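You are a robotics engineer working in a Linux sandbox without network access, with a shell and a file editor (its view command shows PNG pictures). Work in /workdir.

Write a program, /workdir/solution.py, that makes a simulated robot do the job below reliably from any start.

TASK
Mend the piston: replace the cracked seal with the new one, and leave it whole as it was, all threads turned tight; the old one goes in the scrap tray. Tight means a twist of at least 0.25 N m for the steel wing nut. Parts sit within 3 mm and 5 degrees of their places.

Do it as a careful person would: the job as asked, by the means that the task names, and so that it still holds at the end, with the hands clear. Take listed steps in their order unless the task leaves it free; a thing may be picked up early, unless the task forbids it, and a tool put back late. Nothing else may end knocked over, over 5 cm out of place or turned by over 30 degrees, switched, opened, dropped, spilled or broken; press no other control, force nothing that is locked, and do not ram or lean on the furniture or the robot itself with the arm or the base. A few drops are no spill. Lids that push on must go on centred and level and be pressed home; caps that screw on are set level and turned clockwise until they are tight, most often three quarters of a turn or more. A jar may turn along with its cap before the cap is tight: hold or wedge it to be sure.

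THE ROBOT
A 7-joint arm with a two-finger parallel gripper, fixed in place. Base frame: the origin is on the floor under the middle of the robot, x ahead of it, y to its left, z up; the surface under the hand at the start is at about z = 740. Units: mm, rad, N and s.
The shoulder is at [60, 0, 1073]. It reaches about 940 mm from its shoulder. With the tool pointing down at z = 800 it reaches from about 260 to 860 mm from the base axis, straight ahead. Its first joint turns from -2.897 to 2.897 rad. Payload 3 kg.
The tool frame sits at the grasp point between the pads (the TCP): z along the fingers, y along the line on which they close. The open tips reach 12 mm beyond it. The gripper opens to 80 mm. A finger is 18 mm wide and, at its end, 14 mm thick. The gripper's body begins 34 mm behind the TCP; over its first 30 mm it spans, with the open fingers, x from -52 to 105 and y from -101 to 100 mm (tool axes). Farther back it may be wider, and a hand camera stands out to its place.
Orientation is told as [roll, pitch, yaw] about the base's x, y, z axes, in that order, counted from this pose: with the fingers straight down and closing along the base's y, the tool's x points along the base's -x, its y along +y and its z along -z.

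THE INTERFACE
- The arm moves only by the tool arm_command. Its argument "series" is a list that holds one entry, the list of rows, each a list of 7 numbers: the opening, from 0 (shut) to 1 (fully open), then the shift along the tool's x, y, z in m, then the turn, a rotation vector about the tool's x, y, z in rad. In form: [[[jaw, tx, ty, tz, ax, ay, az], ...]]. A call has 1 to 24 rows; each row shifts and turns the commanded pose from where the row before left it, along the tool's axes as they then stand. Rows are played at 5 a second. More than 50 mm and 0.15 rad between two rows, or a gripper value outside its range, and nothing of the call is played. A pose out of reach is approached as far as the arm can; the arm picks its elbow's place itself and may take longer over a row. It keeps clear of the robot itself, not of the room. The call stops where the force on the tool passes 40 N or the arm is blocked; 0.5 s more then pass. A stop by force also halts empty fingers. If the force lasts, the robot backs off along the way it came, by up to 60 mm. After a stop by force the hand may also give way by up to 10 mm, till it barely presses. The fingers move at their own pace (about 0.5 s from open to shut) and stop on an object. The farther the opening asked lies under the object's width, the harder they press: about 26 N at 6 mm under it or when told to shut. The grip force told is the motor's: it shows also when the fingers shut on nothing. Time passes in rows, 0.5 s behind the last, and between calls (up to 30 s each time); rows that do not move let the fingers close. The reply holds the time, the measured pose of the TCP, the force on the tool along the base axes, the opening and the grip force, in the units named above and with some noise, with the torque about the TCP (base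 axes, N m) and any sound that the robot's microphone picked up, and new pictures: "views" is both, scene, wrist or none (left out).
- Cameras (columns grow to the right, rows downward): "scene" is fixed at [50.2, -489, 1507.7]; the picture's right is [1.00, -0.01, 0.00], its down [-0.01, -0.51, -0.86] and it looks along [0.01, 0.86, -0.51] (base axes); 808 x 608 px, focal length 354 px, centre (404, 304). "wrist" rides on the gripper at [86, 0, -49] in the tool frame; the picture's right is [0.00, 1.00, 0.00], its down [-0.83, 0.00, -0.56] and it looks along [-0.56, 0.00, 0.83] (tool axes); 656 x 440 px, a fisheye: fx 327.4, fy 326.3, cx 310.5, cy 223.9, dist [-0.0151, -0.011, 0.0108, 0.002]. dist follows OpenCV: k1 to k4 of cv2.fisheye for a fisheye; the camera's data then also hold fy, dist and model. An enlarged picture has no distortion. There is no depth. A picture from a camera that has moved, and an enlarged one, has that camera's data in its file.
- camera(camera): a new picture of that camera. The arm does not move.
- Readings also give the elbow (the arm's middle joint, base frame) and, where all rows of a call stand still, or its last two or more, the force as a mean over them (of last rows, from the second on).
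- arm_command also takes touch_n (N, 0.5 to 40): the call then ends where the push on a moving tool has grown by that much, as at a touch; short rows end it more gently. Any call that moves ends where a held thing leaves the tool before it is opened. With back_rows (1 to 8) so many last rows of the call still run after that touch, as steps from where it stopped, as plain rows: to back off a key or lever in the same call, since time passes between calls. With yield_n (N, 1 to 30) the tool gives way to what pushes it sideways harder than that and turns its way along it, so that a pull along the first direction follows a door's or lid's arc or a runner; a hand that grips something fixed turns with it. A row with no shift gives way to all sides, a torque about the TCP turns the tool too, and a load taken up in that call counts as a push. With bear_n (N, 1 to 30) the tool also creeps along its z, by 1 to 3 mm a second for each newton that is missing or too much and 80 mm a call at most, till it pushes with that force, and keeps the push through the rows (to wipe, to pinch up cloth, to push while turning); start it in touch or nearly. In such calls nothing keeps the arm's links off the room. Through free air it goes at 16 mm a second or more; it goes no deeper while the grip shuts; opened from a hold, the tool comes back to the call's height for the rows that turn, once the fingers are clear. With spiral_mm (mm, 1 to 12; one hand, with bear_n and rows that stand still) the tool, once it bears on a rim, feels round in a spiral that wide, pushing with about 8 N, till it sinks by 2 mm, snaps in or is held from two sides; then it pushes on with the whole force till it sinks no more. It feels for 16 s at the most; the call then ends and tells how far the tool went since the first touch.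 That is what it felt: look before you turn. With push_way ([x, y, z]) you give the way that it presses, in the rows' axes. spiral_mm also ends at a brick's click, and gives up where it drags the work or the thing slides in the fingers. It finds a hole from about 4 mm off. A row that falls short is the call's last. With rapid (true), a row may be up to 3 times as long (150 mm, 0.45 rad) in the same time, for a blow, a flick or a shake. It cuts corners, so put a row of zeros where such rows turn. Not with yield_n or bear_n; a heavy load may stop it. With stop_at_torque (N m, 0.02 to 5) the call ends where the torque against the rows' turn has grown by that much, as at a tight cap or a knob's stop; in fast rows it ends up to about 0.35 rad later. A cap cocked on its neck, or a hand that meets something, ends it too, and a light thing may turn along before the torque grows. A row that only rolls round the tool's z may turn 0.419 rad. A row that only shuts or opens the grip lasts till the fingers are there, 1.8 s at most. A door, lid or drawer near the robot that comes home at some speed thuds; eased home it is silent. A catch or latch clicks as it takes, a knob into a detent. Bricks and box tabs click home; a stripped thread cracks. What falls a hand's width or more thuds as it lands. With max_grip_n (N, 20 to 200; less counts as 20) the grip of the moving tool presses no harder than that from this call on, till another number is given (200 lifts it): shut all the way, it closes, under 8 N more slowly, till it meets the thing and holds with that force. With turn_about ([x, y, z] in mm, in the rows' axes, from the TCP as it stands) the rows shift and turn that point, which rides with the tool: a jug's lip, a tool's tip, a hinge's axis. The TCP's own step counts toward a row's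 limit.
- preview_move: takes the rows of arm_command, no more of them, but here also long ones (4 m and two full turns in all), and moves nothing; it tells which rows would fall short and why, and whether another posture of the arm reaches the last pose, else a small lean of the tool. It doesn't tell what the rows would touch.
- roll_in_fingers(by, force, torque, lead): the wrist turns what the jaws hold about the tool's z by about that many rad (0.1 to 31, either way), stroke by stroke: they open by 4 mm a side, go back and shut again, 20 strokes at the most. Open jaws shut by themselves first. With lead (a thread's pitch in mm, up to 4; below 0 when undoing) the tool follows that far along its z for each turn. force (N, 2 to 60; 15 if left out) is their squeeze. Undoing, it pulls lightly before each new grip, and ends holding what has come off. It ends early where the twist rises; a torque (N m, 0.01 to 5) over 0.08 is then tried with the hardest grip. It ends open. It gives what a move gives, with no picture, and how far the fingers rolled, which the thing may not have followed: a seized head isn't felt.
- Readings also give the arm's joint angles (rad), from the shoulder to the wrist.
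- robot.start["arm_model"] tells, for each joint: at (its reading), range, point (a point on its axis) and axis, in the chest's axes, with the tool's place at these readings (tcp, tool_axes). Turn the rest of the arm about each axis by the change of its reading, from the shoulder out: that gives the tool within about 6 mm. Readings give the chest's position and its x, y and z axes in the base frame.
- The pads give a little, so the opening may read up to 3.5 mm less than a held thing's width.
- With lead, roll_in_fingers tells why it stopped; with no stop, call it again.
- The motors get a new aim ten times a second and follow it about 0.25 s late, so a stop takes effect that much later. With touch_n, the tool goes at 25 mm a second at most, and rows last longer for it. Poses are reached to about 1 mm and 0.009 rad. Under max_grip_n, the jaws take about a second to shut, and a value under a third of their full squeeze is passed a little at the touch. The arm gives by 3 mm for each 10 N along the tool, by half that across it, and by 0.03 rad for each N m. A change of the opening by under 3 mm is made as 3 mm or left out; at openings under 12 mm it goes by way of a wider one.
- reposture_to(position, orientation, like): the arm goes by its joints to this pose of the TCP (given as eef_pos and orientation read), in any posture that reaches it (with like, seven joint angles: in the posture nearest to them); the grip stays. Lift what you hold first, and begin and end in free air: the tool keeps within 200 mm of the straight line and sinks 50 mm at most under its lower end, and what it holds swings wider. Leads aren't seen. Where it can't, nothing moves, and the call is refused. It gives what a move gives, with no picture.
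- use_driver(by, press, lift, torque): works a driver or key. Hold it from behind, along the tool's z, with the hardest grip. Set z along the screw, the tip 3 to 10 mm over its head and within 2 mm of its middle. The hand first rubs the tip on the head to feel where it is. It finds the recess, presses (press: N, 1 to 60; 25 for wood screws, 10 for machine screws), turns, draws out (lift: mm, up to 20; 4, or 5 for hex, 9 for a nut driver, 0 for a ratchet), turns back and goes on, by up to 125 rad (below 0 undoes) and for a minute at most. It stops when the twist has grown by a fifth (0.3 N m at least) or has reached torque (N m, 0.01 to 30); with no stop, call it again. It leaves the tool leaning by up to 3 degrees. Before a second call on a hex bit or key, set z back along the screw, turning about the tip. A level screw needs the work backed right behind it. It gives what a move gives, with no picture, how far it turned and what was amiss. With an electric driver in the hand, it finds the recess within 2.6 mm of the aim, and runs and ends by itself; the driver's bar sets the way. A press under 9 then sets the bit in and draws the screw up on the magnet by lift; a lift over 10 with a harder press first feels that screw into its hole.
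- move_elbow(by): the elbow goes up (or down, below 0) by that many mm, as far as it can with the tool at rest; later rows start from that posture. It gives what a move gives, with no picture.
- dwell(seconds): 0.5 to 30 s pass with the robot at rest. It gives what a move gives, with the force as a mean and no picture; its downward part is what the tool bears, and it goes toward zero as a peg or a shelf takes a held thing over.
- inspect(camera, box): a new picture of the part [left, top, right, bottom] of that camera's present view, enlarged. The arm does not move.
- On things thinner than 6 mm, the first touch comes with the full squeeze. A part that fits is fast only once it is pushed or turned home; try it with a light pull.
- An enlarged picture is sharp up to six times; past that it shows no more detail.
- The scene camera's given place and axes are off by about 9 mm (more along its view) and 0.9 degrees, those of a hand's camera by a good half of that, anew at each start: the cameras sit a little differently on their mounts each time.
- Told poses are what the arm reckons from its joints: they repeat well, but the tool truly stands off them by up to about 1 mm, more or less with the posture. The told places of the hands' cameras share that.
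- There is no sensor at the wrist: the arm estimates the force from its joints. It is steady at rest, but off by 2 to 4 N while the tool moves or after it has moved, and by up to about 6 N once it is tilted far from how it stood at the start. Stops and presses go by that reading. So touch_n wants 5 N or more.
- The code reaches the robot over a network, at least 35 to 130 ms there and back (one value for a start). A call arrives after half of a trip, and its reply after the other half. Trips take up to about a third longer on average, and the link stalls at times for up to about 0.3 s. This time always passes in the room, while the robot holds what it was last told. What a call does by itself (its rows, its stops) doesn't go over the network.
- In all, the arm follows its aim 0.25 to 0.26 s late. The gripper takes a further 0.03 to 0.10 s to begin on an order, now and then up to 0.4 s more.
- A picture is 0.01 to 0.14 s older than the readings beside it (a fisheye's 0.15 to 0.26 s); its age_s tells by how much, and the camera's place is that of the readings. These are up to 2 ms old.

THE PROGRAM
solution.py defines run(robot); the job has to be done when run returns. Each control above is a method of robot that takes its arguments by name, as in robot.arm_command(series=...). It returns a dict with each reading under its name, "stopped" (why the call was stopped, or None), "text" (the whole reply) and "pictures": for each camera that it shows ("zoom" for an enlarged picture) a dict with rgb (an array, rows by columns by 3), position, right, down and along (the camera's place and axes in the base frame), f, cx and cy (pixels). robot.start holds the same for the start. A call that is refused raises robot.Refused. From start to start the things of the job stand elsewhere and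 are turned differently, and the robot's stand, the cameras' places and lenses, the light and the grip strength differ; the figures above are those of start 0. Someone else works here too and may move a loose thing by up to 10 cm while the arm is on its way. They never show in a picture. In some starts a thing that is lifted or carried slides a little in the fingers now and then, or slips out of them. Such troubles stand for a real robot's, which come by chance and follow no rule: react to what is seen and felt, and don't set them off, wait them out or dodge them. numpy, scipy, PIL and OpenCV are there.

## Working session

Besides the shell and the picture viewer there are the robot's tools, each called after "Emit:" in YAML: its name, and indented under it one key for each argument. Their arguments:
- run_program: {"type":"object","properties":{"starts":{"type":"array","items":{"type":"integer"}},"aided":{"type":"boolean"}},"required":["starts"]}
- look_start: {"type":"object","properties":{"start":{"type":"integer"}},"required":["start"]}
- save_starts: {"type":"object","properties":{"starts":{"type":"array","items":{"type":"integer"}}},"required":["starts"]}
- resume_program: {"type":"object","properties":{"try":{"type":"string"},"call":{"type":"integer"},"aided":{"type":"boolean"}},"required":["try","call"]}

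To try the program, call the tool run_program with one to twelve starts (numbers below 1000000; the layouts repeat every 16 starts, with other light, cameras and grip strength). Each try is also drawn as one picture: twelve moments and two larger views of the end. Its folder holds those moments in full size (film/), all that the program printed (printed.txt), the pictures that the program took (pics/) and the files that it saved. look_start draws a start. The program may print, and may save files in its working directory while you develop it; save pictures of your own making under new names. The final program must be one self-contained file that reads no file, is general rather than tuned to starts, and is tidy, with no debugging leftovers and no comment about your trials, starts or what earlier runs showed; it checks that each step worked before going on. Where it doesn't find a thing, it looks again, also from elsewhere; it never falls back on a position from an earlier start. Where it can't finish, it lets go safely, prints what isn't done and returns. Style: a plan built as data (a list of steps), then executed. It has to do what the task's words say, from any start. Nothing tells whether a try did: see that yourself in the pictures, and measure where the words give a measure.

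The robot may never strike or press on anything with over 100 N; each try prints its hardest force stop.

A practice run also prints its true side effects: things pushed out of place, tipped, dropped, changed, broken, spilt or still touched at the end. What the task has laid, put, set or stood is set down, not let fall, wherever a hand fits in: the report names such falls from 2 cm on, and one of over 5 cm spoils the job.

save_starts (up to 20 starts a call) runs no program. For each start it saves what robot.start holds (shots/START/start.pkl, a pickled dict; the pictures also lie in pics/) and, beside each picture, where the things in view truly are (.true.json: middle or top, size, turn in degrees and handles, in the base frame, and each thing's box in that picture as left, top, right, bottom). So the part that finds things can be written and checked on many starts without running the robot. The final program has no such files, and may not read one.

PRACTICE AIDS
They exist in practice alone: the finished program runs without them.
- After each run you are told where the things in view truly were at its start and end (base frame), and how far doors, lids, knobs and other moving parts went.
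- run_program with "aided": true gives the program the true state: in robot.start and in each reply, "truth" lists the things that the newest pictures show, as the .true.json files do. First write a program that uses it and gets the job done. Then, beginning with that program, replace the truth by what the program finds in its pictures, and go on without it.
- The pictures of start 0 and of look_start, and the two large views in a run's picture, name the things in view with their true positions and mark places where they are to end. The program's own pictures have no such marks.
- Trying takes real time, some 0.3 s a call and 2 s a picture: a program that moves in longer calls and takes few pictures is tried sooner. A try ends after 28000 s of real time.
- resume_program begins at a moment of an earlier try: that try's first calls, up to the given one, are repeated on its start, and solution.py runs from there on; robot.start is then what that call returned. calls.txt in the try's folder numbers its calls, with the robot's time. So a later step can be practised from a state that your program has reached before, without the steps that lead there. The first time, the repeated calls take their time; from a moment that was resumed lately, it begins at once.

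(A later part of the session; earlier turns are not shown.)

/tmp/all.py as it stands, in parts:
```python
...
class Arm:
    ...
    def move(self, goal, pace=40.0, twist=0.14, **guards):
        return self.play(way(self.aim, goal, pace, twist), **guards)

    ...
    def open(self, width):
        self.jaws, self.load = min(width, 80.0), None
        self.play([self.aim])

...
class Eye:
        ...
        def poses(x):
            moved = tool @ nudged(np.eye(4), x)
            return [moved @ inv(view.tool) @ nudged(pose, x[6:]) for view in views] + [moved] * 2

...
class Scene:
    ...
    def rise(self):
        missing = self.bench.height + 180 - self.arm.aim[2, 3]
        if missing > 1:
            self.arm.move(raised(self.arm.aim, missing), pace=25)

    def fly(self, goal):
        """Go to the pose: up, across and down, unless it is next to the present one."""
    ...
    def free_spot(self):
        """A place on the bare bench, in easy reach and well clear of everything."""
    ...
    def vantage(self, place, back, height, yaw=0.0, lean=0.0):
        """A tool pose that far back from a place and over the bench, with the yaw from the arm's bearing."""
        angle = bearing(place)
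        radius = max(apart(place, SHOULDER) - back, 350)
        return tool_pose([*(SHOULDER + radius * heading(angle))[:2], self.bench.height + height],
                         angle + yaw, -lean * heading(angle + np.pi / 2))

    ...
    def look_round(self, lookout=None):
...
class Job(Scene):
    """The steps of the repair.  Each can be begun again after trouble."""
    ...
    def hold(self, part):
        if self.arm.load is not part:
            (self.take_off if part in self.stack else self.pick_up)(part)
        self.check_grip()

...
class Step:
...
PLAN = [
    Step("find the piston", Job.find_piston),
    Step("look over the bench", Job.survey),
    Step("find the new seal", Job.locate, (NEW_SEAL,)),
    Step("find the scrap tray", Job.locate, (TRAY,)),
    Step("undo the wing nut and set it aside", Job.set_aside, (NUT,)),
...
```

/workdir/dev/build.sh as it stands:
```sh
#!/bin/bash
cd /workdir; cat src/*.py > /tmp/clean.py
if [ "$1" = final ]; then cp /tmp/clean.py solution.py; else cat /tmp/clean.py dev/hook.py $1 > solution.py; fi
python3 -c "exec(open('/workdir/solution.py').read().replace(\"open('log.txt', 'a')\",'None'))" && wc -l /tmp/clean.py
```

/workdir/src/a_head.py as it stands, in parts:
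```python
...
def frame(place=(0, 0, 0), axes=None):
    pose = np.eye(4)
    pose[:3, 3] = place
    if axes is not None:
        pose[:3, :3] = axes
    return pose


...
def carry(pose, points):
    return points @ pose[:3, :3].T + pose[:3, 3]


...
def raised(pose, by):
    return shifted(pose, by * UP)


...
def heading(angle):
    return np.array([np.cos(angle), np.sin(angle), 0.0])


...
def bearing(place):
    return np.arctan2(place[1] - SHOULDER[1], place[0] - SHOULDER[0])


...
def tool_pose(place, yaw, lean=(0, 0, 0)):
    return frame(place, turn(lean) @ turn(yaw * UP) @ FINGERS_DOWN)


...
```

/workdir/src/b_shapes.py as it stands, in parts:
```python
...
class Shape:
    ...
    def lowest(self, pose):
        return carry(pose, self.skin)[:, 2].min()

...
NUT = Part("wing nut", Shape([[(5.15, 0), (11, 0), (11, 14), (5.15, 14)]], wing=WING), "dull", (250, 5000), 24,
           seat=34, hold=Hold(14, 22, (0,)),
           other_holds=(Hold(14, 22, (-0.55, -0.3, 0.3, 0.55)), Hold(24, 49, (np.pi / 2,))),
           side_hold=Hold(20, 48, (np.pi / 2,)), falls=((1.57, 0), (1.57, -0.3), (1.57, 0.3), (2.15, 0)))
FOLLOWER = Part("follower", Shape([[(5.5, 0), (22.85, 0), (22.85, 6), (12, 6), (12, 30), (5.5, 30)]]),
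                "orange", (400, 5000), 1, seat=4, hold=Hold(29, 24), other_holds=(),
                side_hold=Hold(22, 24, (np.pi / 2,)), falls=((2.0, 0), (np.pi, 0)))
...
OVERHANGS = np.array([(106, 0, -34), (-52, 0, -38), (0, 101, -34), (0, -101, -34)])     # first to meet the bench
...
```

```bash
cd /workdir && cat src/c_vision.py src/d_arm.py src/e_bench.py
```

```text
# ---------------------------------------------------------------- pictures

SHIFT_AND_YAW = (3, 3, 3, 0, 0, 0.2)            # how far a fit may move a thing that stands upright
SHIFT_AND_TURN = (3, 3, 3, 0.1, 0.1, 0.2)       # and one that has fallen over


class View:
    """One picture of the wrist camera, with the pose that the tool had."""

    def __init__(self, picture, tool):
        self.picture, self.tool = picture, tool
        self.centre = np.array([picture["cx"], picture["cy"]])
        self.focal = np.array([picture["f"], picture.get("fy", picture["f"])])
        self.size = np.array(picture["rgb"].shape[1::-1])
        self._responses = {}

    def pixels(self, points):
        """Where points, given in the camera's frame, fall in the picture."""
        flat = points[..., :2] / np.maximum(points[..., 2:], 1e-3)
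        if self.picture.get("model") == "fisheye":
            radius = np.maximum(norm(flat, axis=-1, keepdims=True), 1e-9)
            angle = np.arctan(radius)
            flat = flat / radius * angle * np.polyval([*self.picture["dist"][::-1], 1], angle ** 2)
        return self.centre + self.focal * flat

    def shows(self, pixels, margin=4):
        return ((pixels > margin) & (pixels < self.size - 1 - margin)).all(-1)

    def project(self, points, tangents):
        """The pixels of edge points and the edges' normals in the picture."""
        pixels = self.pixels(points)
        along = unit(self.pixels(points + 0.01 * tangents) - pixels)
        return pixels, along[:, ::-1] * [-1, 1]

    @cached_property
    def slopes(self):
        tone = cv2.GaussianBlur(16 * np.sqrt(self.picture["rgb"].astype(np.float32) + 4), (0, 0), 1.3)
        return cv2.Sobel(tone, -1, 1, 0) / 8, cv2.Sobel(tone, -1, 0, 1) / 8

    @staticmethod
    def _contrast(slope_x, slope_y, nx, ny):
        """The change of colour along a normal, and a rating from 0 to 1 as an edge with that normal."""
        across = np.sqrt(((slope_x * nx + slope_y * ny) ** 2).sum(-1))
        along = np.sqrt(((slope_x * ny - slope_y * nx) ** 2).sum(-1))
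        clear = np.maximum(across - 2 * along - 0.4, 0)
        return across, clear / (clear + 2)

    def response(self, slack):
        """For eight directions, how clear an edge lies within `slack` pixels of each pixel."""
        if slack not in self._responses:
            disc = cv2.getStructuringElement(cv2.MORPH_ELLIPSE, (2 * slack + 1,) * 2)
            angles = np.arange(8, dtype=np.float32) * np.float32(np.pi / 8)
            ratings = [self._contrast(*self.slopes, np.cos(a), np.sin(a))[1] for a in angles]
            self._responses[slack] = np.pad(
                [cv2.GaussianBlur(cv2.dilate(rating, disc), (0, 0), 0.7 * slack) for rating in ratings],
                ((0, 0), (1, 1), (1, 1)))
        return self._responses[slack]

    def nearest_edges(self, pixels, normals, reach):
        """For each point, the offset along its normal to the best edge within reach, and its rating."""
        steps = np.arange(-np.ceil(reach) - 0.5, np.ceil(reach) + 0.6, 0.5)
        probe = (pixels[:, None] + steps[:, None] * normals[:, None]).astype(np.float32)
        slopes = [cv2.remap(slope, probe, None, cv2.INTER_LINEAR) for slope in self.slopes]
        across, rating = self._contrast(*slopes, normals[:, :1, None], normals[:, 1:, None])
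        before, here, after = across[:, :-2], across[:, 1:-1], across[:, 2:]
        rating = rating[:, 1:-1] * ((here > before) & (here >= after))
        best = np.arange(len(pixels)), (rating * np.exp(-(steps[1:-1] / reach) ** 2)).argmax(1)
        bend = np.minimum((before - 2 * here + after)[best], -1e-6)
        return steps[1:-1][best[1]] + np.clip(0.25 * (before - after)[best] / bend, -0.5, 0.5), rating[best]


def visible_edges(shape, pose, view, screens=()):
    """The shape's edges that the view shows; the poses of shape and screens are in the camera's frame."""
    points, tangents = shape.edges(inv(pose)[:3, 3])
    seen = carry(pose, points)
    keep = view.shows(view.pixels(seen)) & (seen[:, 2] > 20)
    for body, place in [*screens, (shape, pose)]:
        keep[keep] = ~body.hides(inv(place)[:3, 3], carry(inv(place), seen[keep]))
    return points[keep], tangents[keep]


def rate_shifts(shape, pose, view, screens, shifts, step):
    """How well the shape's edges agree with the picture under each shift (all in the camera's frame)."""
    points, tangents = visible_edges(shape, pose, view, screens)
    if len(points) < 20:
        return np.zeros(len(shifts))
    some = np.linspace(0, len(points) - 1, min(len(points), 160)).astype(int)
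    points = carry(pose, points[some])
    normals = view.project(points, tangents[some] @ pose[:3, :3].T)[1]
    direction = np.round(np.arctan2(normals[:, 1], normals[:, 0]) * 8 / np.pi).astype(int) % 8
    response = view.response(max(1, round(0.45 * step * view.focal[0] / pose[2, 3])))
    ratings = []
    for batch in np.array_split(shifts, 1 + len(shifts) // 4000):
        pixels = np.clip(view.pixels(points + batch[:, None]) + 1.5, 0, view.size + 1).astype(int)
        ratings.append(response[direction, pixels[..., 1], pixels[..., 0]].mean(1))
    return np.concatenate(ratings)


def adjust(sightings, poses, spread, reaches):
    """Find the parameters x for which the shapes lie best on the pictures' edges.

    sightings holds (shape, view, screens); poses(x) gives each shape's pose in its camera's frame;
    spread is how far each parameter may be off.  Returns x and, for each sighting, the share of
    the shape's edges that was found.
    """
    spread = np.asarray(spread, float)
    x, free = np.zeros(len(spread)), np.flatnonzero(spread)
    edges = [visible_edges(shape, pose, view, screens)
             for (shape, view, screens), pose in zip(sightings, poses(x))]
    if min(len(points) for points, _ in edges) < 20:
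        return x, np.zeros(len(sightings))
    for reach in np.repeat(reaches, 2):
        normal, pull, found = np.diag(spread[free] ** -2.0), -x[free] / spread[free] ** 2, []
        variants = [poses(x + 1e-4 * np.eye(len(x))[k]) for k in free]
        for i, pose in enumerate(poses(x)):
            view, (points, tangents) = sightings[i][1], edges[i]
            scale = view.focal[0] / pose[2, 3]
            pixels, normals = view.project(carry(pose, points), tangents @ pose[:3, :3].T)
            window = max(reach * scale, 1.5)
            offset, rating = view.nearest_edges(pixels, normals, window)
            slope = np.column_stack([((view.pixels(carry(other[i], points)) - pixels) * normals).sum(1) / 1e-4
                                     for other in variants])
            weight = rating / (1 + (2.5 * offset / window) ** 2) / (0.6 * window) ** 2
            normal += slope.T @ (weight[:, None] * slope)
            pull += slope.T @ (weight * offset)
            found.append(np.mean((rating > 0.2) & (abs(offset) < max(0.3 * scale, 1.0))))
        x[free] += np.linalg.solve(normal, pull)
    return x, np.array(found)


def match(shape, view, camera, guesses, spans, step, spread, screens=()):
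    """The pose near one of the guesses that explains the view best, and the share of edges found.

    The search runs over a lattice of shifts, `spans` wide along x, y and z, and then over finer and
    finer ones round the best leads; spread is how far shift and turn may change in the last fit.
    """
    into_camera = inv(camera)
    screens = [(body, into_camera @ place) for body, place in screens]
    lattice = grid(*((span / step, 1) for span in spans))
    on_lattice = np.array(spread) * np.r_[lattice.any(0), 1, 1, 1]

    def fitted(lead, spread, reaches):
        x, found = adjust([(shape, view, screens)], lambda x: [into_camera @ nudged(lead, x)], spread, reaches)
        return nudged(lead, x), found[0]

    while True:
        leads = []
        for guess in guesses:
            ratings = rate_shifts(shape, into_camera @ guess, view, screens, step * lattice @ camera[:3, :3], step)
            for _ in range(2):
                best = ratings.argmax()
                leads.append((ratings[best], shifted(guess, step * lattice[best])))
                ratings[norm(lattice - lattice[best], axis=1) < 1.9] = -1
        leads = [lead for _, lead in sorted(leads, key=lambda lead: -lead[0])[:max(3, len(guesses) // 4)]]
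        if step < 1:
            return max((fitted(lead, spread, (0.9, 0.6, 0.4)) for lead in leads), key=lambda fit: fit[1])
        guesses = [fitted(lead, on_lattice, (1.2 * step, 0.7 * step))[0] for lead in leads]
        step /= 2.5
# ----------------------------------------------------------- arm and camera

class Arm:
    """Moves the tool to poses in the base frame and keeps track of the commanded pose."""

    def __init__(self, robot):
        self.robot, self.reading = robot, robot.start
        self.aim, self.jaws = self.tool, min(self.opening, 80.0)
        self.load = None        # the part in the fingers
        self.at_rest = True

    @property
    def tool(self):
        axes = Rotation.from_euler("xyz", self.reading["orientation"]).as_matrix()
        return frame(self.reading["eef_pos"], axes @ FINGERS_DOWN)

    @property
    def opening(self):
        return self.reading["opening"]

    def play(self, poses, **guards):
        """Go through the poses, a row each; returns whether a guard ended the move."""
        for first in range(0, len(poses), 24):
            batch = poses[first:first + 24]
            steps = [inv(a) @ b for a, b in zip([self.aim, *batch], batch)]
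            rows = [np.r_[self.jaws / 80, step[:3, 3] / 1000, turn_of(step)].round(7).tolist() for step in steps]
            self.reading = self.robot.arm_command(series=[rows], **guards)
            self.aim, self.at_rest = batch[-1], False
            stop = self.reading["stopped"] or ""
            if "row's line" in stop:
                self.aim = raised(self.aim, self.tool[2, 3] - self.aim[2, 3])
            elif stop or "out of reach" in self.reading["text"]:
                self.aim = self.tool
            self.check_load()
            if "asked" in stop:
                return True
            if stop or norm(self.tool[:3, 3] - batch[-1][:3, 3]) > 12:
                self.aim = self.tool
                raise Trouble(f"the arm fell short of its aim ({stop or 'out of reach'})")
        return False

    def check_load(self):
        if self.load and self.opening < self.held_at - min(6, self.held_at / 2):
            part, self.load = self.load, None
            raise Slip(part)

    def move(self, goal, pace=40.0, twist=0.14, **guards):
        return self.play(way(self.aim, goal, pace, twist), **guards)

    def feel_to(self, goal, pace=4.0, push=6.0):
        """Go straight up or down; returns whether the tool met something."""
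        if self.move(goal, pace, touch_n=push):
            return True
        held_back = self.tool[2, 3] - goal[2, 3]
        if abs(held_back) > 3:
            self.play([raised(goal, held_back)])
        return abs(held_back) > 3

    def feel_for_hole(self):
        """Bear down lightly and circle till the load drops on."""
        down = self.aim[:3, :3].T @ -UP
        self.reading = self.robot.arm_command(series=[[[self.jaws / 80, 0, 0, 0, 0, 0, 0]] * 2], bear_n=6,
                                              spiral_mm=3, push_way=down.round(4).tolist())
        self.aim, self.at_rest = self.tool, False
        self.check_load()

    def line_up(self, goal, within):
        """Come straight down to the pose, and again until the tool stands true."""
        for _ in range(4):
            self.move(raised(goal, 10), pace=25)
            self.move(goal, pace=4)
            self.aim = self.tool
            if apart(self.aim[:3, 3], goal[:3, 3]) < within:
                return

    def open(self, width):
        self.jaws, self.load = min(width, 80.0), None
        self.play([self.aim])

    def shut(self):
        self.jaws = 0.0
        self.play([self.aim] * 2)
        self.held_at = self.opening

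    def settle(self):
        if not self.at_rest:
            self.reading, self.at_rest = self.robot.dwell(seconds=0.5), True
            self.check_load()

    def twist(self):
        """The mean torque on the tool about the vertical."""
        return np.mean([self.robot.dwell(seconds=0.5)["ft_torque"][2] for _ in range(6)])


class Eye:
    """The wrist camera, and where it truly sits on the tool."""

    def __init__(self, arm):
        self.arm = arm
        picture = arm.reading["pictures"]["wrist"]
        self.lens = View(picture, arm.tool)
        axes = np.column_stack([picture[axis] for axis in ("right", "down", "along")])
        self.mount = inv(arm.tool) @ frame(picture["position"], axes)

    def camera(self, view):
        return view.tool @ self.mount

    def wide(self):
        self.arm.settle()
        return View(self.arm.robot.camera(camera="wrist")["pictures"]["wrist"], self.arm.tool)

    def close_up(self, place, radius):
        self.arm.settle()
        seen = carry(inv(self.arm.tool @ self.mount), place)
        half = int(np.clip(radius * self.lens.focal[0] / norm(seen), 55, self.lens.size.min() / 2))
        middle = np.clip(self.lens.pixels(seen), half, self.lens.size - half).astype(int)
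        reply = self.arm.robot.inspect(camera="wrist", box=np.r_[middle - half, middle + half].tolist())
        return View(reply["pictures"]["zoom"], self.arm.tool)

    def measure(self, shape, guesses, search, spread, screens=()):
        """Take a close-up and fit the shape to it; returns the pose, the share of edges found and the view.

        search is how far to look sideways and in height, and in what steps; spread is how far
        shift and turn may then change.
        """
        sideways, height, step = search
        middle, radius = shape.ball
        view = self.close_up(carry(guesses[0], middle), 1.1 * radius + sideways)
        screens = [(hand(self.arm.opening), view.tool), *screens]
        spans = sideways, sideways, height
        return *match(shape, view, self.camera(view), guesses, spans, step, spread, screens), view

    def align_on_fingers(self):
        """Find the camera's place roughly, from the open fingers."""
        self.arm.open(80)
        shape = pads(self.arm.opening)
        views = [self.close_up(carry(self.arm.tool, np.array([0, side * 48, 2])), 30) for side in (-1, 1)]
        shifts = grid((17, 1), (17, 1), (17, 1))
        ratings = sum(rate_shifts(shape, inv(self.mount), view, [], shifts, 1.0) for view in views)
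        tool = shifted(inv(self.mount), shifts[ratings.argmax()])
        self.fingers = [(shape, view, []) for view in views]
        x, found = adjust(self.fingers, lambda x: [tool @ nudged(np.eye(4), x)] * 2,
                          (3, 3, 3, 0.015, 0.015, 0.015), (1.5, 1, 0.6, 0.4))
        if found.min() < 0.6:
            raise Trouble("the fingers are not clear in the picture")
        self.mount = inv(tool @ nudged(np.eye(4), x))

    def align_on(self, shape, pose, views):
        """Fit the camera's place and the pose of a shape seen from several sides; returns that pose."""
        tool = inv(self.mount)

        def poses(x):
            moved = tool @ nudged(np.eye(4), x)
            return [moved @ inv(view.tool) @ nudged(pose, x[6:]) for view in views] + [moved] * 2

        sightings = [(shape, view, []) for view in views] + self.fingers
        x, found = adjust(sightings, poses, (2, 2, 2, 0.015, 0.015, 0, 3, 3, 3, 0, 0, 0.2),
                          (2.5, 1.5, 1, 0.6, 0.4))
        if found.min() < 0.5:
            raise Trouble("the pictures of the piston do not agree")
        self.mount = inv(poses(x)[-1])
        return nudged(pose, x[6:])


# -------------------------------------------------------------- the bench

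def tone(rgb, size):
    return np.log(cv2.medianBlur(np.ascontiguousarray(rgb), size).astype(np.float32) + 12)


def disc(radius):
    return cv2.getStructuringElement(cv2.MORPH_ELLIPSE, (2 * int(radius) + 1,) * 2)


def largest(mask):
    count, labels, stats, _ = cv2.connectedComponentsWithStats(mask.astype(np.uint8), connectivity=4)
    return labels == (1 + stats[1:, cv2.CC_STAT_AREA].argmax() if count > 1 else -1)


def coloured(tint, colour):
    """Which of these tones, taken against the bench's grey, have the colour."""
    red, yellow = tint[..., 0] - tint[..., 1], tint[..., 1] - tint[..., 2]
    orange = (red > 0.12) & (yellow > 0.22)
    return {"green": red < -0.09, "red": (red > 0.65) & (yellow < 0.25), "orange": orange,
            "dull": ~orange & (red < 0.65)}[colour]


class Bench:
    """The bench top in plan, put together from wide pictures."""

    CELL = 4.0

    def __init__(self):
        self.height = 740.0
        self.cells = np.stack(np.meshgrid(np.arange(-100, 1200, self.CELL), np.arange(-1000, 1000, self.CELL),
                                          indexing="ij"), -1)
        self.bare = np.zeros(self.cells.shape[:2], bool)    # when last seen
        self.top = self.bare.astype(np.uint8)               # seen bare at any time, with the small things on it

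    def places(self, cells):
        return np.concatenate([cells, np.full(cells.shape[:-1] + (1,), self.height)], -1)

    def take_in(self, view, camera, screens):
        """Enter what a wide picture shows, save where a screen (shape, pose) hides the bench."""
        self.eye = camera[:3, 3]
        points = self.places(self.cells)
        rays = carry(inv(camera), points)
        pixels = view.pixels(rays).astype(np.float32)
        self.seen = (view.shows(pixels) & (unit(rays)[..., 2] > 0.55)
                     & (apart(points, self.eye) < 2.0 * (self.eye[2] - self.height)))
        for shape, pose in screens:
            self.seen[self.seen] = ~shape.hides(carry(inv(pose), self.eye), carry(inv(pose), points[self.seen]), 4)
        rgb = view.picture["rgb"]
        without_joints = tone(cv2.morphologyEx(rgb, cv2.MORPH_CLOSE, disc(2)), 5)
        warmth = cv2.blur(without_joints[..., 0] - without_joints[..., 2], (3, 3))
        smooth = ((cv2.morphologyEx(without_joints, cv2.MORPH_GRADIENT, disc(1)).max(-1) < 0.075)
                  & (cv2.morphologyEx(warmth, cv2.MORPH_GRADIENT, disc(3)) < 0.085))
        plain = largest(cv2.morphologyEx(smooth.astype(np.uint8), cv2.MORPH_OPEN, disc(2)))
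        self.grey = np.median(without_joints[plain], 0)
        self.tint = cv2.remap(tone(rgb, 3) - self.grey, pixels, None, cv2.INTER_LINEAR)
        plain = cv2.remap(plain.astype(np.uint8), pixels, None, cv2.INTER_NEAREST)
        specks = cv2.morphologyEx(plain, cv2.MORPH_CLOSE, disc(2)) > 0
        self.bare[self.seen] = (specks & (np.ptp(self.tint, axis=-1) < 0.45))[self.seen]
        self.top = cv2.morphologyEx(self.top | self.bare, cv2.MORPH_CLOSE, disc(90 / self.CELL))

    def spots(self, colour, area):
        """Places where the last picture shows a patch of this colour and area on the bench."""
        mask = coloured(self.tint, colour).astype(np.uint8)
        if colour == "dull":
            mask = cv2.erode(mask, disc(5))
        mask = cv2.morphologyEx(mask & self.seen & ~self.bare, cv2.MORPH_CLOSE, disc(1))
        _, labels, stats, _ = cv2.connectedComponentsWithStats(mask)
        sizes = stats[:, cv2.CC_STAT_AREA] * self.CELL ** 2
        found = []
        for label in np.flatnonzero((sizes > area[0]) & (sizes < area[1])):
            patch = (labels == label).astype(np.uint8)
            around = (cv2.dilate(patch, disc(7)) > cv2.dilate(patch, disc(3))) & self.seen
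            if around.any() and self.bare[around].mean() > 0.3 and self.top[patch > 0].mean() > 0.5:
                place = self.places(self.cells[patch > 0].mean(0))
                found.append(place + (self.eye - place) * [1, 1, 0] * 15 / (self.eye[2] - self.height))
        return found

    def room(self):
        """For each cell, how far the bare bench reaches to all sides."""
        return cv2.distanceTransform(self.bare.astype(np.uint8), cv2.DIST_L2, 5) * self.CELL

    def fence(self):
        """Points on a wall round the open bench top: whatever stands beyond it may be tall."""
        line = np.vstack(cv2.findContours(self.top, cv2.RETR_LIST, cv2.CHAIN_APPROX_NONE)[0])[::3, 0]
        foot = self.places(self.cells[line[:, 1], line[:, 0]])
        return np.vstack([foot + height * UP for height in range(10, 300, 40)])
```

```bash
cd /workdir && cat src/f_scene.py; cat dev/hook.py; cat dev/lg.sh; cat dev/mm.py; cat dev/ed.py; ls dev; cat dev/x_sp.py
```

```text
# ------------------------------------------------- finding things and room

class Scene:
    """What stands where, how to look at it and where the hand fits in."""

    def __init__(self, arm):
        self.arm, self.eye, self.bench = arm, Eye(arm), Bench()
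        self.piston = None
        self.stack = [OLD_SEAL, FOLLOWER, NUT]      # the parts on the rod
        self.poses = {}                             # where things were last seen
        self.in_hand = None                         # the load's pose in the tool frame

    # Getting about

    def rise(self):
        missing = self.bench.height + 180 - self.arm.aim[2, 3]
        if missing > 1:
            self.arm.move(raised(self.arm.aim, missing), pace=25)

    def fly(self, goal):
        """Go to the pose: up, across and down, unless it is next to the present one."""
        if apart(self.arm.aim[:3, 3], goal[:3, 3]) > 8 or norm(turn_of(inv(self.arm.aim) @ goal)) > 0.15:
            self.rise()
            above = raised(goal, max(self.bench.height + 180 - goal[2, 3], 0))
            self.arm.move(above, pace=30 if self.arm.load else 45)
        if norm(self.arm.aim - goal) > 0.01:
            self.arm.move(goal, pace=25)

    def obstacles(self, apart_from):
        """Points on the things that stand on the bench, and plumb below them."""
        bodies = [(thing.shape, pose) for thing, pose in self.poses.items()
                  if thing not in (apart_from, self.arm.load, *self.stack)]
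        bodies += [(piston_with(*self.stack), self.piston), (CLAMP, self.piston)]
        points = np.vstack([carry(pose, shape.skin[::3]) for shape, pose in bodies])
        points = np.vstack([points - depth * UP for depth in range(0, 130, 16)])
        return points[points[:, 2] > self.bench.height]

    def roomiest(self, tools, opening, apart_from=None):
        """The best of these tool poses to come down to, and the hand's clearance there."""
        tools = [tool for tool in tools if in_reach(tool) and in_reach(raised(tool, 100))
                 and carry(tool, OVERHANGS)[:, 2].min() > self.bench.height + 5]
        if not tools:
            return None, 0.0
        body = hand(opening, [CAMERA_BLOCK])
        things, fence = (points[apart(points, tools[0][:3, 3]) < 280]
                         for points in (self.obstacles(apart_from), self.bench.fence()))
        choices = []
        for tool in tools:
            place, (yaw, lean) = tool[:3, 3], yaw_and_lean(tool)
            pairs = (body, tool, things), (body, tool, fence), (WRIST, tool_pose(place, bearing(place), lean), things)
            room = min(shape.distance(carry(inv(pose), points)).min(initial=22) for shape, pose, points in pairs)
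            choices.append((6 * np.sqrt(room) - 40 * norm(lean) - 2 * abs(yaw - bearing(place)), tool, room))
        return max(choices, key=lambda choice: choice[0])[1:]

    def free_spot(self):
        """A place on the bare bench, in easy reach and well clear of everything."""
        cells, room = self.bench.cells, self.bench.room()
        for thing, pose in self.poses.items():
            if thing not in (self.arm.load, *self.stack):
                room = np.minimum(room, apart(cells, pose[:3, 3]) - thing.shape.ball[1])
        gap, radius = apart(cells, self.piston[:3, 3]), apart(cells, SHOULDER)
        merit = (np.minimum(room, 130) - 0.1 * gap - 0.6 * np.maximum(240 - gap, 0)
                 - np.maximum(abs(radius - 550) - 110, 0))
        best = np.unravel_index(merit.argmax(), merit.shape)
        if room[best] < 45:
            raise Trouble("there is no free place on the bench")
        return self.bench.places(cells[best])

    # Looking

    def vantage(self, place, back, height, yaw=0.0, lean=0.0):
        """A tool pose that far back from a place and over the bench, with the yaw from the arm's bearing."""
        angle = bearing(place)
        radius = max(apart(place, SHOULDER) - back, 350)
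        return tool_pose([*(SHOULDER + radius * heading(angle))[:2], self.bench.height + height],
                         angle + yaw, -lean * heading(angle + np.pi / 2))

    def lookouts(self):
        """Poses from which the whole bench is seen."""
        middle = bearing((self.arm.tool if self.piston is None else self.piston)[:3, 3])
        return [self.vantage(SHOULDER + radius * heading(np.clip(middle + side, -1.4, 1.4)), 0, 350, lean=lean)
                for side, radius, lean in ((0.4, 430, 0.3), (-0.4, 430, 0.3), (-0.2, 600, 0.1),
                                           (0.2, 600, 0.1), (0.9, 400, 0.2), (-0.9, 400, 0.2))]

    def look_round(self, lookout=None):
        if lookout is not None:
            self.fly(lookout)
        view = self.eye.wide()
        screens = [(hand(self.arm.opening, [LOAD_BLOCK] if self.arm.load else []), view.tool)]
        if self.piston is not None:
            screens.append((piston_bounds(*self.stack), self.piston))
        self.bench.take_in(view, self.eye.camera(view), screens)

    def screens(self, apart_from):
        """What may hide a thing in a close-up."""
        screens = [(part.shape, self.poses[part]) for part in self.stack if part is not apart_from]
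        screens.append((piston_with(), self.piston))
        if self.arm.load:
            screens.append((self.arm.load.shape, self.arm.tool @ self.in_hand))
        return screens

    def find_piston(self):
        """Try each green patch on the bench for the clamp with the piston on it."""
        for lookout in [None, *self.lookouts()]:
            self.look_round(lookout)
            for spot in sorted(self.bench.spots("green", CLAMP_AREA), key=lambda spot: apart(spot, SHOULDER)):
                self.fly(self.vantage(spot, 190, 290))
                self.eye.align_on_fingers()
                self.look_round()
                spot = min(self.bench.spots("green", CLAMP_AREA), key=lambda seen: apart(seen, spot), default=spot)
                guesses = NUT.standing(spot + PLATE_OVER_BENCH * UP)
                pose, share, _ = self.eye.measure(piston_with(*self.stack), guesses, (30, 15, 3), SHIFT_AND_YAW)
                if share > 0.4:
                    return self.gauge_piston(pose)
        raise Trouble("the piston is nowhere to be seen")

    def gauge_piston(self, pose):
        """Measure the piston from several sides, which also tells the camera's true place."""
        shape, poses, views = piston_with(*self.stack), [], []
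        for back, height, yaw in ((20, 200, 0), (0, 190, -1.5), (0, 190, 1.5)):
            self.bench.height = pose[2, 3] - PLATE_OVER_BENCH
            self.arm.move(self.vantage(pose[:3, 3], back, height, yaw))
            guesses = [pose] if poses else NUT.standing(pose[:3, 3])
            pose, share, view = self.eye.measure(shape, guesses, (9, 9, 1.5), SHIFT_AND_YAW)
            if share < 0.5:
                raise Trouble("the piston is not clear in the picture")
            poses.append(pose)
            views.append(view)
        pose = frame(np.mean([seen[:3, 3] for seen in poses], 0), pose[:3, :3])
        self.piston = self.eye.align_on(shape, pose, views)
        self.bench.height = self.piston[2, 3] - PLATE_OVER_BENCH
        self.poses.update({part: self.seat(part) for part in self.stack})

    def seat(self, part):
        return raised(self.piston, part.seat)

    def see_on_rod(self, part, guesses, span, least=0.5):
        """Whether the camera shows the part on the rod, within span of the guesses' height."""
        guesses = [frame([*self.piston[:2, 3], guess[2, 3]], guess[:3, :3]) for guess in guesses]
        sideways, spread = (0, (0.3, 0.3, 2, 0, 0, 0.2)) if part is NUT else (1.5, (1, 1, 2, 0.02, 0.02, 0))
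        pose, share, view = self.eye.measure(part.shape, guesses, (sideways, span, 1.5), spread, self.screens(part))
        seen = share > least and self.has_colour(part, pose, view)
        if seen:
            self.poses[part] = pose
        return seen

    def over_seat(self, part):
        return self.poses[part][2, 3] - self.seat(part)[2, 3]

    def has_colour(self, thing, pose, view):
        """Tells the two seals apart."""
        if thing.shape is not CUP:
            return True
        wall = carry(inv(self.eye.camera(view)) @ pose, CUP.creases[0] * [0.85, 0.85, 0.5] + 5 * UP)
        pixels = view.pixels(wall)
        column, row = pixels[view.shows(pixels)].astype(int).T
        orange = coloured(tone(view.picture["rgb"], 5)[row, column] - self.bench.grey, "orange").mean()
        return (orange > 0.4) == (thing.colour == "orange")

    def recognise(self, thing, guesses, span):
        """Whether a close-up shows the thing within span of the guesses."""
        search, spread = (span, 0, max(1.2, span / 12)), SHIFT_AND_TURN if fallen(guesses[0]) else SHIFT_AND_YAW
        pose, share, view = self.eye.measure(thing.shape, guesses, search, spread, self.screens(thing))
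        seen = share > 0.55 and self.has_colour(thing, pose, view)
        if seen:
            self.poses[thing] = pose
        return seen

    def resting(self, thing, place):
        """The poses that a thing may have about a place, on the bench or in the tray: upright, then fallen."""
        place = self.bench.places(place[:2])
        if thing is TRAY:
            return [thing.standing(place)]
        by_tray = TRAY in self.poses and apart(place, self.poses[TRAY][:3, 3]) < 90
        places = [place, place + TRAY_FLOOR * UP] if by_tray else [place]
        return [[pose for place in places for pose in poses(place)] for poses in (thing.standing, thing.lying)]

    def leads(self, thing):
        """Places to look for a thing: where it was, then patches of its colour, seen from more and more sides."""
        last = self.poses.get(thing, self.piston)[:3, 3]
        if thing in self.poses:
            yield last
        others = [pose[:3, 3] for other, pose in self.poses.items() if other not in (thing, TRAY)]
        for lookout in [None, *self.lookouts()]:
            self.look_round(lookout)
            spots = [spot for spot in self.bench.spots(thing.colour, thing.area) if apart(spot, SHOULDER) < 900]
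            yield from sorted(spots, key=lambda spot: (any(apart(spot, other) < 30 for other in others),
                                                       apart(spot, last)))[:3]
            if thing is not TRAY and TRAY in self.poses and apart(last, self.poses[TRAY][:3, 3]) < 150:
                yield self.poses[TRAY][:3, 3]

    def locate(self, thing):
        """Find a loose thing and measure its pose."""
        tried = []
        for place in self.leads(thing):
            if any(apart(place, other) < 12 for other in tried):
                continue
            tried.append(place)
            for yaw in (0, 0.9) if thing is NUT else (0,):
                vantages = [self.vantage(place, back, 180, yaw) for back in range(0, 240, 30)]
                vantage, _ = self.roomiest(vantages, 80, thing)
                if vantage is not None:
                    self.fly(vantage)
                    if any(self.recognise(thing, guesses, 32) for guesses in self.resting(thing, place)):
                        return self.poses[thing]
        raise Trouble(f"the {thing.name} is nowhere to be seen")

    def check_grip(self):
        """Measure how the load sits in the fingers; it may have slid and turned between the pads."""
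        part = self.arm.load
        middle, radius = part.shape.ball
        view = self.eye.close_up(carry(self.arm.tool @ self.in_hand, middle), 1.1 * radius + 5)
        guesses = [frame(axes=turn([0, pitch, 0])) @ self.in_hand @ frame(axes=turn(yaw * UP))
                   for pitch, yaw in grid((0.6, 0.075), (0.45 if part is NUT else 0, 0.075))]
        pose, share = match(part.shape, view, self.eye.mount, guesses, (9, 0, 12), 1.5, (1, 1, 1, 0.02, 0.1, 0.15),
                            [(hand(self.arm.opening), np.eye(4))])
        if share < 0.55:
            raise Trouble(f"the {part.name} is not clear in the fingers")
        self.in_hand = pose


# ======== dev hook
import pickle, time, builtins, traceback
np.set_printoptions(suppress=True, linewidth=220, precision=2)
_L = open('log.txt', 'a'); _S = dict(n=0, job=None, truth={})
def log(*a):
    j = _S['job']; builtins.print('%6.1f' % (j.arm.reading['t'] if j else 0), *a, file=_L, flush=True)
def print(*a):
    builtins.print(*a); log('PRINT', *a)
def tilt_of(pose): return norm(swing(pose[:3, 2], UP))
def _ps(p):
    return 'None' if p is None else f"{p[:3,3]} yaw {np.degrees(yaw_of(p)):.1f} tilt {np.degrees(tilt_of(p)):.1f}"
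def _overlay(view, camera, shape, pose, screens=()):
    ic = inv(camera); pts, t = visible_edges(shape, ic @ pose, view, [(b, ic @ p) for b, p in screens])
    im = view.picture['rgb'][..., ::-1].copy()
    if len(pts):
        px, n = view.project(carry(ic @ pose, pts), t @ (ic @ pose)[:3, :3].T); sc = view.focal[0] / (ic @ pose)[2, 3]
        off, r = view.nearest_edges(px, n, max(.4 * sc, 1.5))
        for q, o, rr in zip(px, off, r): cv2.circle(im, tuple((q * 16).astype(int)), 22, (0, 255, 0) if rr > .2 and abs(o) < max(.3 * sc, 1) else (255, 0, 255), -1, cv2.LINE_AA, 4)
    return im
def _shname(shape):
    for n, s in (('cup', CUP), ('nut', NUT.shape), ('follower', FOLLOWER.shape), ('tray', TRAY.shape)):
        if s is shape: return n
    return 'piston'
_match = match
def match(shape, view, camera, guesses, shifts, step, spread, screens=()):
    t = time.process_time(); pose, share = _match(shape, view, camera, guesses, shifts, step, spread, screens); t = time.process_time() - t
    _S['n'] += 1; n = '%03d_%s' % (_S['n'], _shname(shape))
    log('  match', n, _ps(pose), 'share %.2f' % share, 'moved', pose[:3, 3] - guesses[0][:3, 3], 'cpu %.1f' % t)
    im = _overlay(view, camera, shape, pose, screens); cv2.putText(im, n + ' %.2f' % share, (5, 25), 0, .8, (255, 255, 0), 2)
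    cv2.imwrite('m' + n + '.jpg', im)
    j = _S['job']
    pickle.dump(dict(picture={k: v for k, v in view.picture.items() if k != 'rgb'}, png=cv2.imencode('.png', view.picture['rgb'])[1], tool=view.tool, camera=camera, guesses=guesses, pose=pose, opening=j.arm.opening, piston=j.piston, stack=[p.name for p in j.stack], truth=_S['truth']), open('m' + n + '.pkl', 'wb'))
    return pose, share
_take = Bench.take_in
def take_in(self, view, camera, screens):
    _take(self, view, camera, screens); _S['n'] += 1
    im = np.clip(np.exp(self.tint) * 128, 0, 255).astype(np.uint8)[..., ::-1].copy(); im[~self.seen] //= 6
    im[self.bare] = im[self.bare] * .6 + np.array([100, 0, 0])
    cv2.drawContours(im, cv2.findContours(self.top, cv2.RETR_LIST, cv2.CHAIN_APPROX_NONE)[0], -1, (0, 255, 255), 1)
    im = np.vstack([im[::-1, ::-1], np.zeros((440 - im.shape[0], im.shape[1], 3), np.uint8)])
    cv2.imwrite('w%03d.jpg' % _S['n'], np.hstack([view.picture['rgb'][..., ::-1], im])); log('  wide', _S['n'], view.tool[:3, 3])
    pickle.dump(dict(picture={k: v for k, v in view.picture.items() if k != 'rgb'}, png=cv2.imencode('.png', view.picture['rgb'])[1], tool=view.tool, camera=camera, opening=_S['job'].arm.opening), open('w%03d.pkl' % _S['n'], 'wb'))
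Bench.take_in = take_in
def _wrap(cls, name, show=None):
    f = getattr(cls, name)
    def g(self, *a, **k):
        if show is None: log(name, *[getattr(x, 'name', '') for x in a])
        r = f(self, *a, **k)
        if show: log('  ' + name, show(self, a, r))
        return r
    setattr(cls, name, g)
for _n in ('pick_up', 'take_off', 'set_down', 'grasp', 'unscrew', 'put_on', 'seated', 'recover', 'bring_over'): _wrap(Job, _n)
_mt = lambda e: np.r_[e.mount[:3, 3], 1000 * turn_of(e.mount @ inv(e._m0))]
_wrap(Eye, 'align_on_fingers', lambda s, a, r: _mt(s)); _wrap(Eye, 'align_on', lambda s, a, r: f'{_mt(s)} {_ps(r)}')
_wrap(Scene, 'roomiest', lambda s, a, r: 'none' if r[0] is None else f'{r[0][:3,3]} {np.hstack(yaw_and_lean(r[0]))} room {r[1]:.1f}')
_wrap(Scene, 'free_spot', lambda s, a, r: r); _wrap(Bench, 'spots', lambda s, a, r: f'{a[0]} {[p[:2].round().tolist() for p in r]}')
_wrap(Scene, 'check_grip', lambda s, a, r: f'{s.in_hand[:3,3]} axis {s.in_hand[:3,2]*1000}'); _wrap(Scene, 'has_colour', lambda s, a, r: r) if 0 else 0
_wrap(Arm, 'twist', lambda s, a, r: '%.2f' % r)
_adjust = adjust
def adjust(sightings, *a):
    x, found = _adjust(sightings, *a)
    if len(sightings) > 1:
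        log('  adjust', x, found)
        pickle.dump([dict(picture=v.picture, tool=v.tool) for _, v, _ in sightings], open('cal%d.pkl' % len(sightings), 'wb'))
    return x, found
class _Robot:
    def __init__(s, r): s._r = r; s.start = r.start; s.Refused = r.Refused; s.calls = 0
    def __getattr__(s, n):
        f = getattr(s._r, n)
        def g(**k):
            r = f(**k); s.calls += 1
            t = r.get('truth')
            if t:
                t = t['things'] if isinstance(t, dict) else t
                for x in t:
                    if 'centre' in x:
                        v = (x['centre'], x['yaw'], x['tilt'])
                        if _S['truth'].get(x['name']) != v: log('      TRUE', x['name'], *v)
                        _S['truth'][x['name']] = v
            if n == 'arm_command':
                extra = [l for l in r['text'].split('\n') if l.split(':')[0] not in ('t', 'eef_pos', 'orientation', 'wrist_force', 'ft_torque', 'opening', 'grasp_force', 'joint angles', 'elbow', 'chest position', 'chest axes', 'mean force', "joints allow a turn about the tool's z of")]
                log('      #%d' % s.calls, len(k['series'][0]), {a: b for a, b in k.items() if a != 'series'} or '', r['eef_pos'], r['orientation'], 'F', r['wrist_force'], 'Tz', r['ft_torque'][2], 'o', r['opening'], [e[:110] for e in extra] or '')
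            return r
        return g
_init = Scene.__init__
def _i(self, arm):
    _init(self, arm); _S['job'] = self; self.eye._m0 = self.eye.mount
Scene.__init__ = _i
_attempt = attempt
def attempt(job, action, things=(), goes=8):
    log('=== STEP', action.__name__, *[getattr(t, 'name', '') for t in things]); return _attempt(job, action, things, goes)
_run = run
def run(robot):
    try: _run(_Robot(robot))
    except Exception: log(traceback.format_exc()); raise
    log('END')
#!/bin/bash
# usage: lg.sh run  -> log without plain moves
grep -v "^ *[0-9.]* *#[0-9]* [0-9]*  \[.*o [0-9.]* *$" /workdir/runs/$1/log.txt | cut -c1-${2:-200}
import sys,glob,cv2,numpy as np
run=sys.argv[1]; ims=[]
for n in sys.argv[2:]:
    f=glob.glob(f'/workdir/runs/{run}/[mw]{int(n):03d}*.jpg')[0]; im=cv2.imread(f)
    ims.append(cv2.resize(im,(600,600),interpolation=cv2.INTER_AREA) if '/m' in f else im)
cols=3 if ims[0].shape[0]==600 else 1
ims+=[np.zeros_like(ims[0])]*(-len(ims)%cols)
cv2.imwrite('/tmp/v.png',np.vstack([np.hstack(ims[i:i+cols]) for i in range(0,len(ims),cols)]))
def sub(p,*pairs):
    s=open(p).read()
    for a,b in pairs:
        assert s.count(a)==1,(p,a,s.count(a))
        s=s.replace(a,b)
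    open(p,'w').write(s)
def between(p,a,b,new):
    s=open(p).read(); i=s.index(a); j=s.index(b,i) if b else len(s)
    open(p,'w').write(s[:i]+new+s[j:])
base.py
build.sh
cal1.pkl
calib0.py
calib1.py
calib2.py
calib3.py
e1.py
e2.py
e3.py
e4.py
e5.py
e6.py
e7.py
e8.py
ed.py
h.py
hook.py
lg.sh
m1.py
mm.py
mounts.pkl
slips.py
t1.py
t10.py
t11.py
t12.py
t13.py
t14.py
t15.py
t16.py
t17.py
t2.py
t3.py
t4.py
t5.py
t6.py
t7.py
t8.py
t9.py
x_nut.py
x_sp.py

def _run(robot):
    robot.start=dict(robot.start); robot.start['pictures']=robot.camera(camera='wrist')['pictures']
    job=Job(Arm(robot)); arm=job.arm
    arm.jaws=0
    for off in ((0,0),(0,1.5),(-2.5,0),(1.5,-1.5)):
        if off!=(0,0):
            arm.move(raised(arm.aim,905-arm.aim[2,3]),pace=6); arm.line_up(frame([727.8+off[0],375.6+off[1],899],arm.aim[:3,:3]),0.3)
            print('feel',arm.feel_to(raised(arm.aim,-20),pace=3),arm.tool[:3,3])
        arm.feel_for_hole(); print(arm.reading['t'],arm.tool[:3,3],arm.reading['wrist_force'],arm.reading['stopped'],[l for l in arm.reading['text'].split('\n') if 'spiral' in l or 'touch' in l or 'command' in l])
        arm.play([arm.aim]*2); print(' then',arm.tool[:3,3],arm.reading['wrist_force'])
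```

```bash
cd /workdir && cat > dev/x_lay.py <<'EOF'

def lay(job, part, lean=1.0, height=3, yawoff=0.0):
    job.hold(part)
    spot = job.free_spot()
    job.fly(job.vantage(spot, 0, 200)); job.look_round()
    yaw = bearing(spot) + yawoff
    tool = tool_pose(spot, yaw, -lean * heading(yaw + np.pi / 2))
    low = part.shape.lowest(tool @ job.in_hand)
    tool = raised(tool, spot[2] + height - low)
    tool = raised(tool, max(0, job.bench.height + 6 - carry(tool, OVERHANGS)[:, 2].min()))
    job.fly(raised(tool, 40)); job.arm.move(tool, pace=6)
    job.poses[part] = frame(spot)
    job.arm.open(job.arm.opening + 30)
    job.arm.move(raised(job.arm.aim, 60), pace=12)
    job.rise()

PLAN[4:6] = [Step("lay nut", lay, (NUT, 1.0)), Step("nut", Job.set_aside, (NUT,)),
             Step("lay follower", lay, (FOLLOWER, 1.25)), Step("follower", Job.set_aside, (FOLLOWER,))]
EOF
dev/build.sh dev/x_lay.py
```

```text
1386 /tmp/clean.py
```

Emit:
run_program:
  starts: [7,9]
  aided: true

```text
start 7: the program ran to its end; ended at 310 s after 212 calls; force stops 0; side effects: none; picture: runs/018_start7/film.png
truly, at the start (base frame, mm): backing plate middle [658.0, 375.0, 813.0], turned -45.0 degrees; new seal middle [623.0, 171.0, 749.0], turned -108.0 degrees; brass follower middle [658.0, 375.0, 835.0], turned -45.0 degrees; steel wing nut middle [658.0, 375.0, 864.0], turned -45.0 degrees; cracked seal middle [658.0, 375.0, 825.0], turned -45.0 degrees; scrap tray top [488.0, 559.0, 744.0], turned -45.0 degrees
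truly, at the end (base frame, mm): backing plate middle [658.0, 375.0, 813.0], turned -45.0 degrees; new seal middle [623.0, 171.0, 749.0], turned -108.0 degrees; brass follower middle [658.0, 375.0, 835.0], turned -45.0 degrees; steel wing nut middle [419.0, 337.0, 754.0], turned 43.0 degrees; cracked seal middle [658.0, 375.0, 825.0], turned -45.0 degrees; scrap tray top [488.0, 559.0, 744.0], turned -45.0 degrees; scrap tray middle [488.0, 559.0, 754.0], turned -45.0 degrees
Trouble: the arm fell short of its aim (out of reach).
Trouble: the arm fell short of its aim (out of reach).
Trouble: the arm fell short of its aim (out of reach).
Trouble: the arm fell short of its aim (out of reach).
Trouble: the arm fell short of its aim (out of reach).
Trouble: the arm fell short of its aim (out of reach).
Trouble: the arm fell short of its aim (out of reach).
Trouble: the arm fell short of its aim (out of reach).
Not done: lay nut; nut; lay follower; follower; put the cracked seal in the scrap tray; put the new seal on the rod; put the follower back; put the wing nut back; turn the wing nut tight; check the piston; check the scrap tray; stand clear.

start 9: the program ran to its end; ended at 345 s after 224 calls; force stops 0; side effects: none; picture: runs/018_start9/film.png
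truly, at the start (base frame, mm): backing plate middle [693.0, 410.0, 813.0], turned -45.0 degrees; new seal middle [765.0, 201.0, 749.0], turned -17.0 degrees; brass follower middle [693.0, 410.0, 835.0], turned -45.0 degrees; steel wing nut middle [693.0, 410.0, 864.0], turned -45.0 degrees; cracked seal middle [693.0, 410.0, 825.0], turned -45.0 degrees; scrap tray top [523.0, 594.0, 744.0], turned -45.0 degrees
truly, at the end (base frame, mm): new seal middle [765.0, 201.0, 749.0], turned -17.0 degrees; brass follower middle [693.0, 410.0, 835.0], turned -45.0 degrees; steel wing nut middle [533.0, 232.0, 754.0], turned -154.0 degrees; cracked seal middle [693.0, 410.0, 825.0], turned -45.0 degrees; scrap tray top [523.0, 594.0, 744.0], turned -45.0 degrees; scrap tray middle [523.0, 594.0, 754.0], turned -45.0 degrees
Trouble: the arm fell short of its aim (out of reach).
Trouble: the arm fell short of its aim (out of reach).
Trouble: the arm fell short of its aim (out of reach).
Trouble: the arm fell short of its aim (out of reach).
Trouble: the arm fell short of its aim (out of reach).
Trouble: the arm fell short of its aim (out of reach).
Trouble: the arm fell short of its aim (out of reach).
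Trouble: the arm fell short of its aim (out of reach).
Not done: lay nut; nut; lay follower; follower; put the cracked seal in the scrap tray; put the new seal on the rod; put the follower back; put the wing nut back; turn the wing nut tight; check the piston; check the scrap tray; stand clear.
```

```bash
cd /workdir && grep -n "lay" runs/018_start7/log.txt | head -3; grep -n -m3 -B6 "PRINT" runs/018_start7/log.txt | cut -c1-330; grep -m1 -B4 "PRINT" runs/018_start9/log.txt | cut -c1-330
```

```text
47:  42.0 === STEP lay wing nut 
310: 309.5 PRINT Not done: lay nut; nut; lay follower; follower; put the cracked seal in the scrap tray; put the new seal on the rod; put the follower back; put the wing nut back; turn the wing nut tight; check the piston; check the scrap tray; stand clear.
147- 178.2       TRUE steel wing nut [419.0, 335.0, 920.0] 43.0 57
148- 178.2       #124 8  [420.2, 335.7, 918.9] [0.009, -0.998, 0.745] F [-0.5, -2.4, 2.3] Tz 0.27 o 21.5 
149- 182.9       TRUE steel wing nut [418.0, 335.0, 860.0] 43.0 57
150- 182.9       #125 3  [419.4, 335.9, 858.7] [0.009, -0.997, 0.747] F [-1.4, -1.9, 2.2] Tz 0.23 o 21.5 
151- 184.1       TRUE steel wing nut [418.0, 335.0, 859.0] 43.0 57
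152- 184.1       #126 7  [419.5, 336.1, 857.2] [-0.002, -0.993, 0.754] F [-1.6, -2.0, 2.6] Tz 0.17 o 21.5 ['out of reach, approached as far as the arm can: row 1 (row 1: joint 5 at its end (1 is at the shoulder); short']
153: 184.8 PRINT Trouble: the arm fell short of its aim (out of reach).
--
165- 195.1       TRUE steel wing nut [418.0, 335.0, 921.0] 43.0 57
166- 195.1       #134 8  [419.8, 336.2, 920.7] [0.004, -1.003, 0.749] F [-2.2, -1.7, 3.1] Tz 0.05 o 21.5 
167- 197.4       TRUE steel wing nut [419.0, 335.0, 861.0] 43.0 57
168- 197.4       #135 3  [420.1, 335.9, 859.7] [0.0, -1.002, 0.754] F [0.0, -1.8, 3.0] Tz 0.24 o 21.5 ['out of reach, approached as far as the arm can: row 3 (row 3: joint 5 at its end (1 is at the shoulder); short']
169- 198.6       TRUE steel wing nut [419.0, 335.0, 859.0] 43.0 57
170- 198.6       #136 8  [419.9, 336.0, 858.0] [0.002, -1.0, 0.75] F [-0.1, -2.1, 3.7] Tz 0.29 o 21.5 ['out of reach, approached as far as the arm can: row 1 (row 1: joint 5 at its end (1 is at the shoulder); short']
171: 199.3 PRINT Trouble: the arm fell short of its aim (out of reach).
--
183- 209.2       TRUE steel wing nut [419.0, 336.0, 922.0] 42.0 57
184- 209.2       #144 8  [420.7, 336.5, 921.3] [0.005, -0.996, 0.742] F [-0.3, -1.9, 1.6] Tz 0.18 o 21.5 
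185- 211.5       TRUE steel wing nut [419.0, 336.0, 859.0] 43.0 57
186- 211.5       #145 3  [420.2, 336.3, 857.3] [0.0, -0.995, 0.749] F [-1.9, -0.7, 2.8] Tz -0.01 o 21.5 
187- 212.7       TRUE steel wing nut [419.0, 335.0, 858.0] 43.0 57
188- 212.7       #146 7  [420.1, 336.1, 856.3] [0.004, -0.995, 0.745] F [-1.7, -1.1, 3.2] Tz 0.07 o 21.5 ['out of reach, approached as far as the arm can: row 1 (row 1: joint 5 at its end (1 is at the shoulder); short']
189: 213.4 PRINT Trouble: the arm fell short of its aim (out of reach).
 210.1       TRUE steel wing nut [532.0, 231.0, 855.0] -154.0 58
 210.1       #137 3  [532.6, 231.2, 855.2] [0.007, -1.0, 0.454] F [1.1, 3.1, 1.0] Tz 0.04 o 21.2 
 211.3       TRUE steel wing nut [533.0, 231.0, 845.0] -154.0 58
 211.3       #138 7  [533.4, 231.4, 845.1] [0.007, -1.0, 0.454] F [0.8, 3.7, 1.0] Tz -0.03 o 21.2 ['out of reach, approached as far as the arm can: row 3 (row 3: joint 5 at its end (1 is at the shoulder); short']
 212.5 PRINT Trouble: the arm fell short of its aim (out of reach).
```

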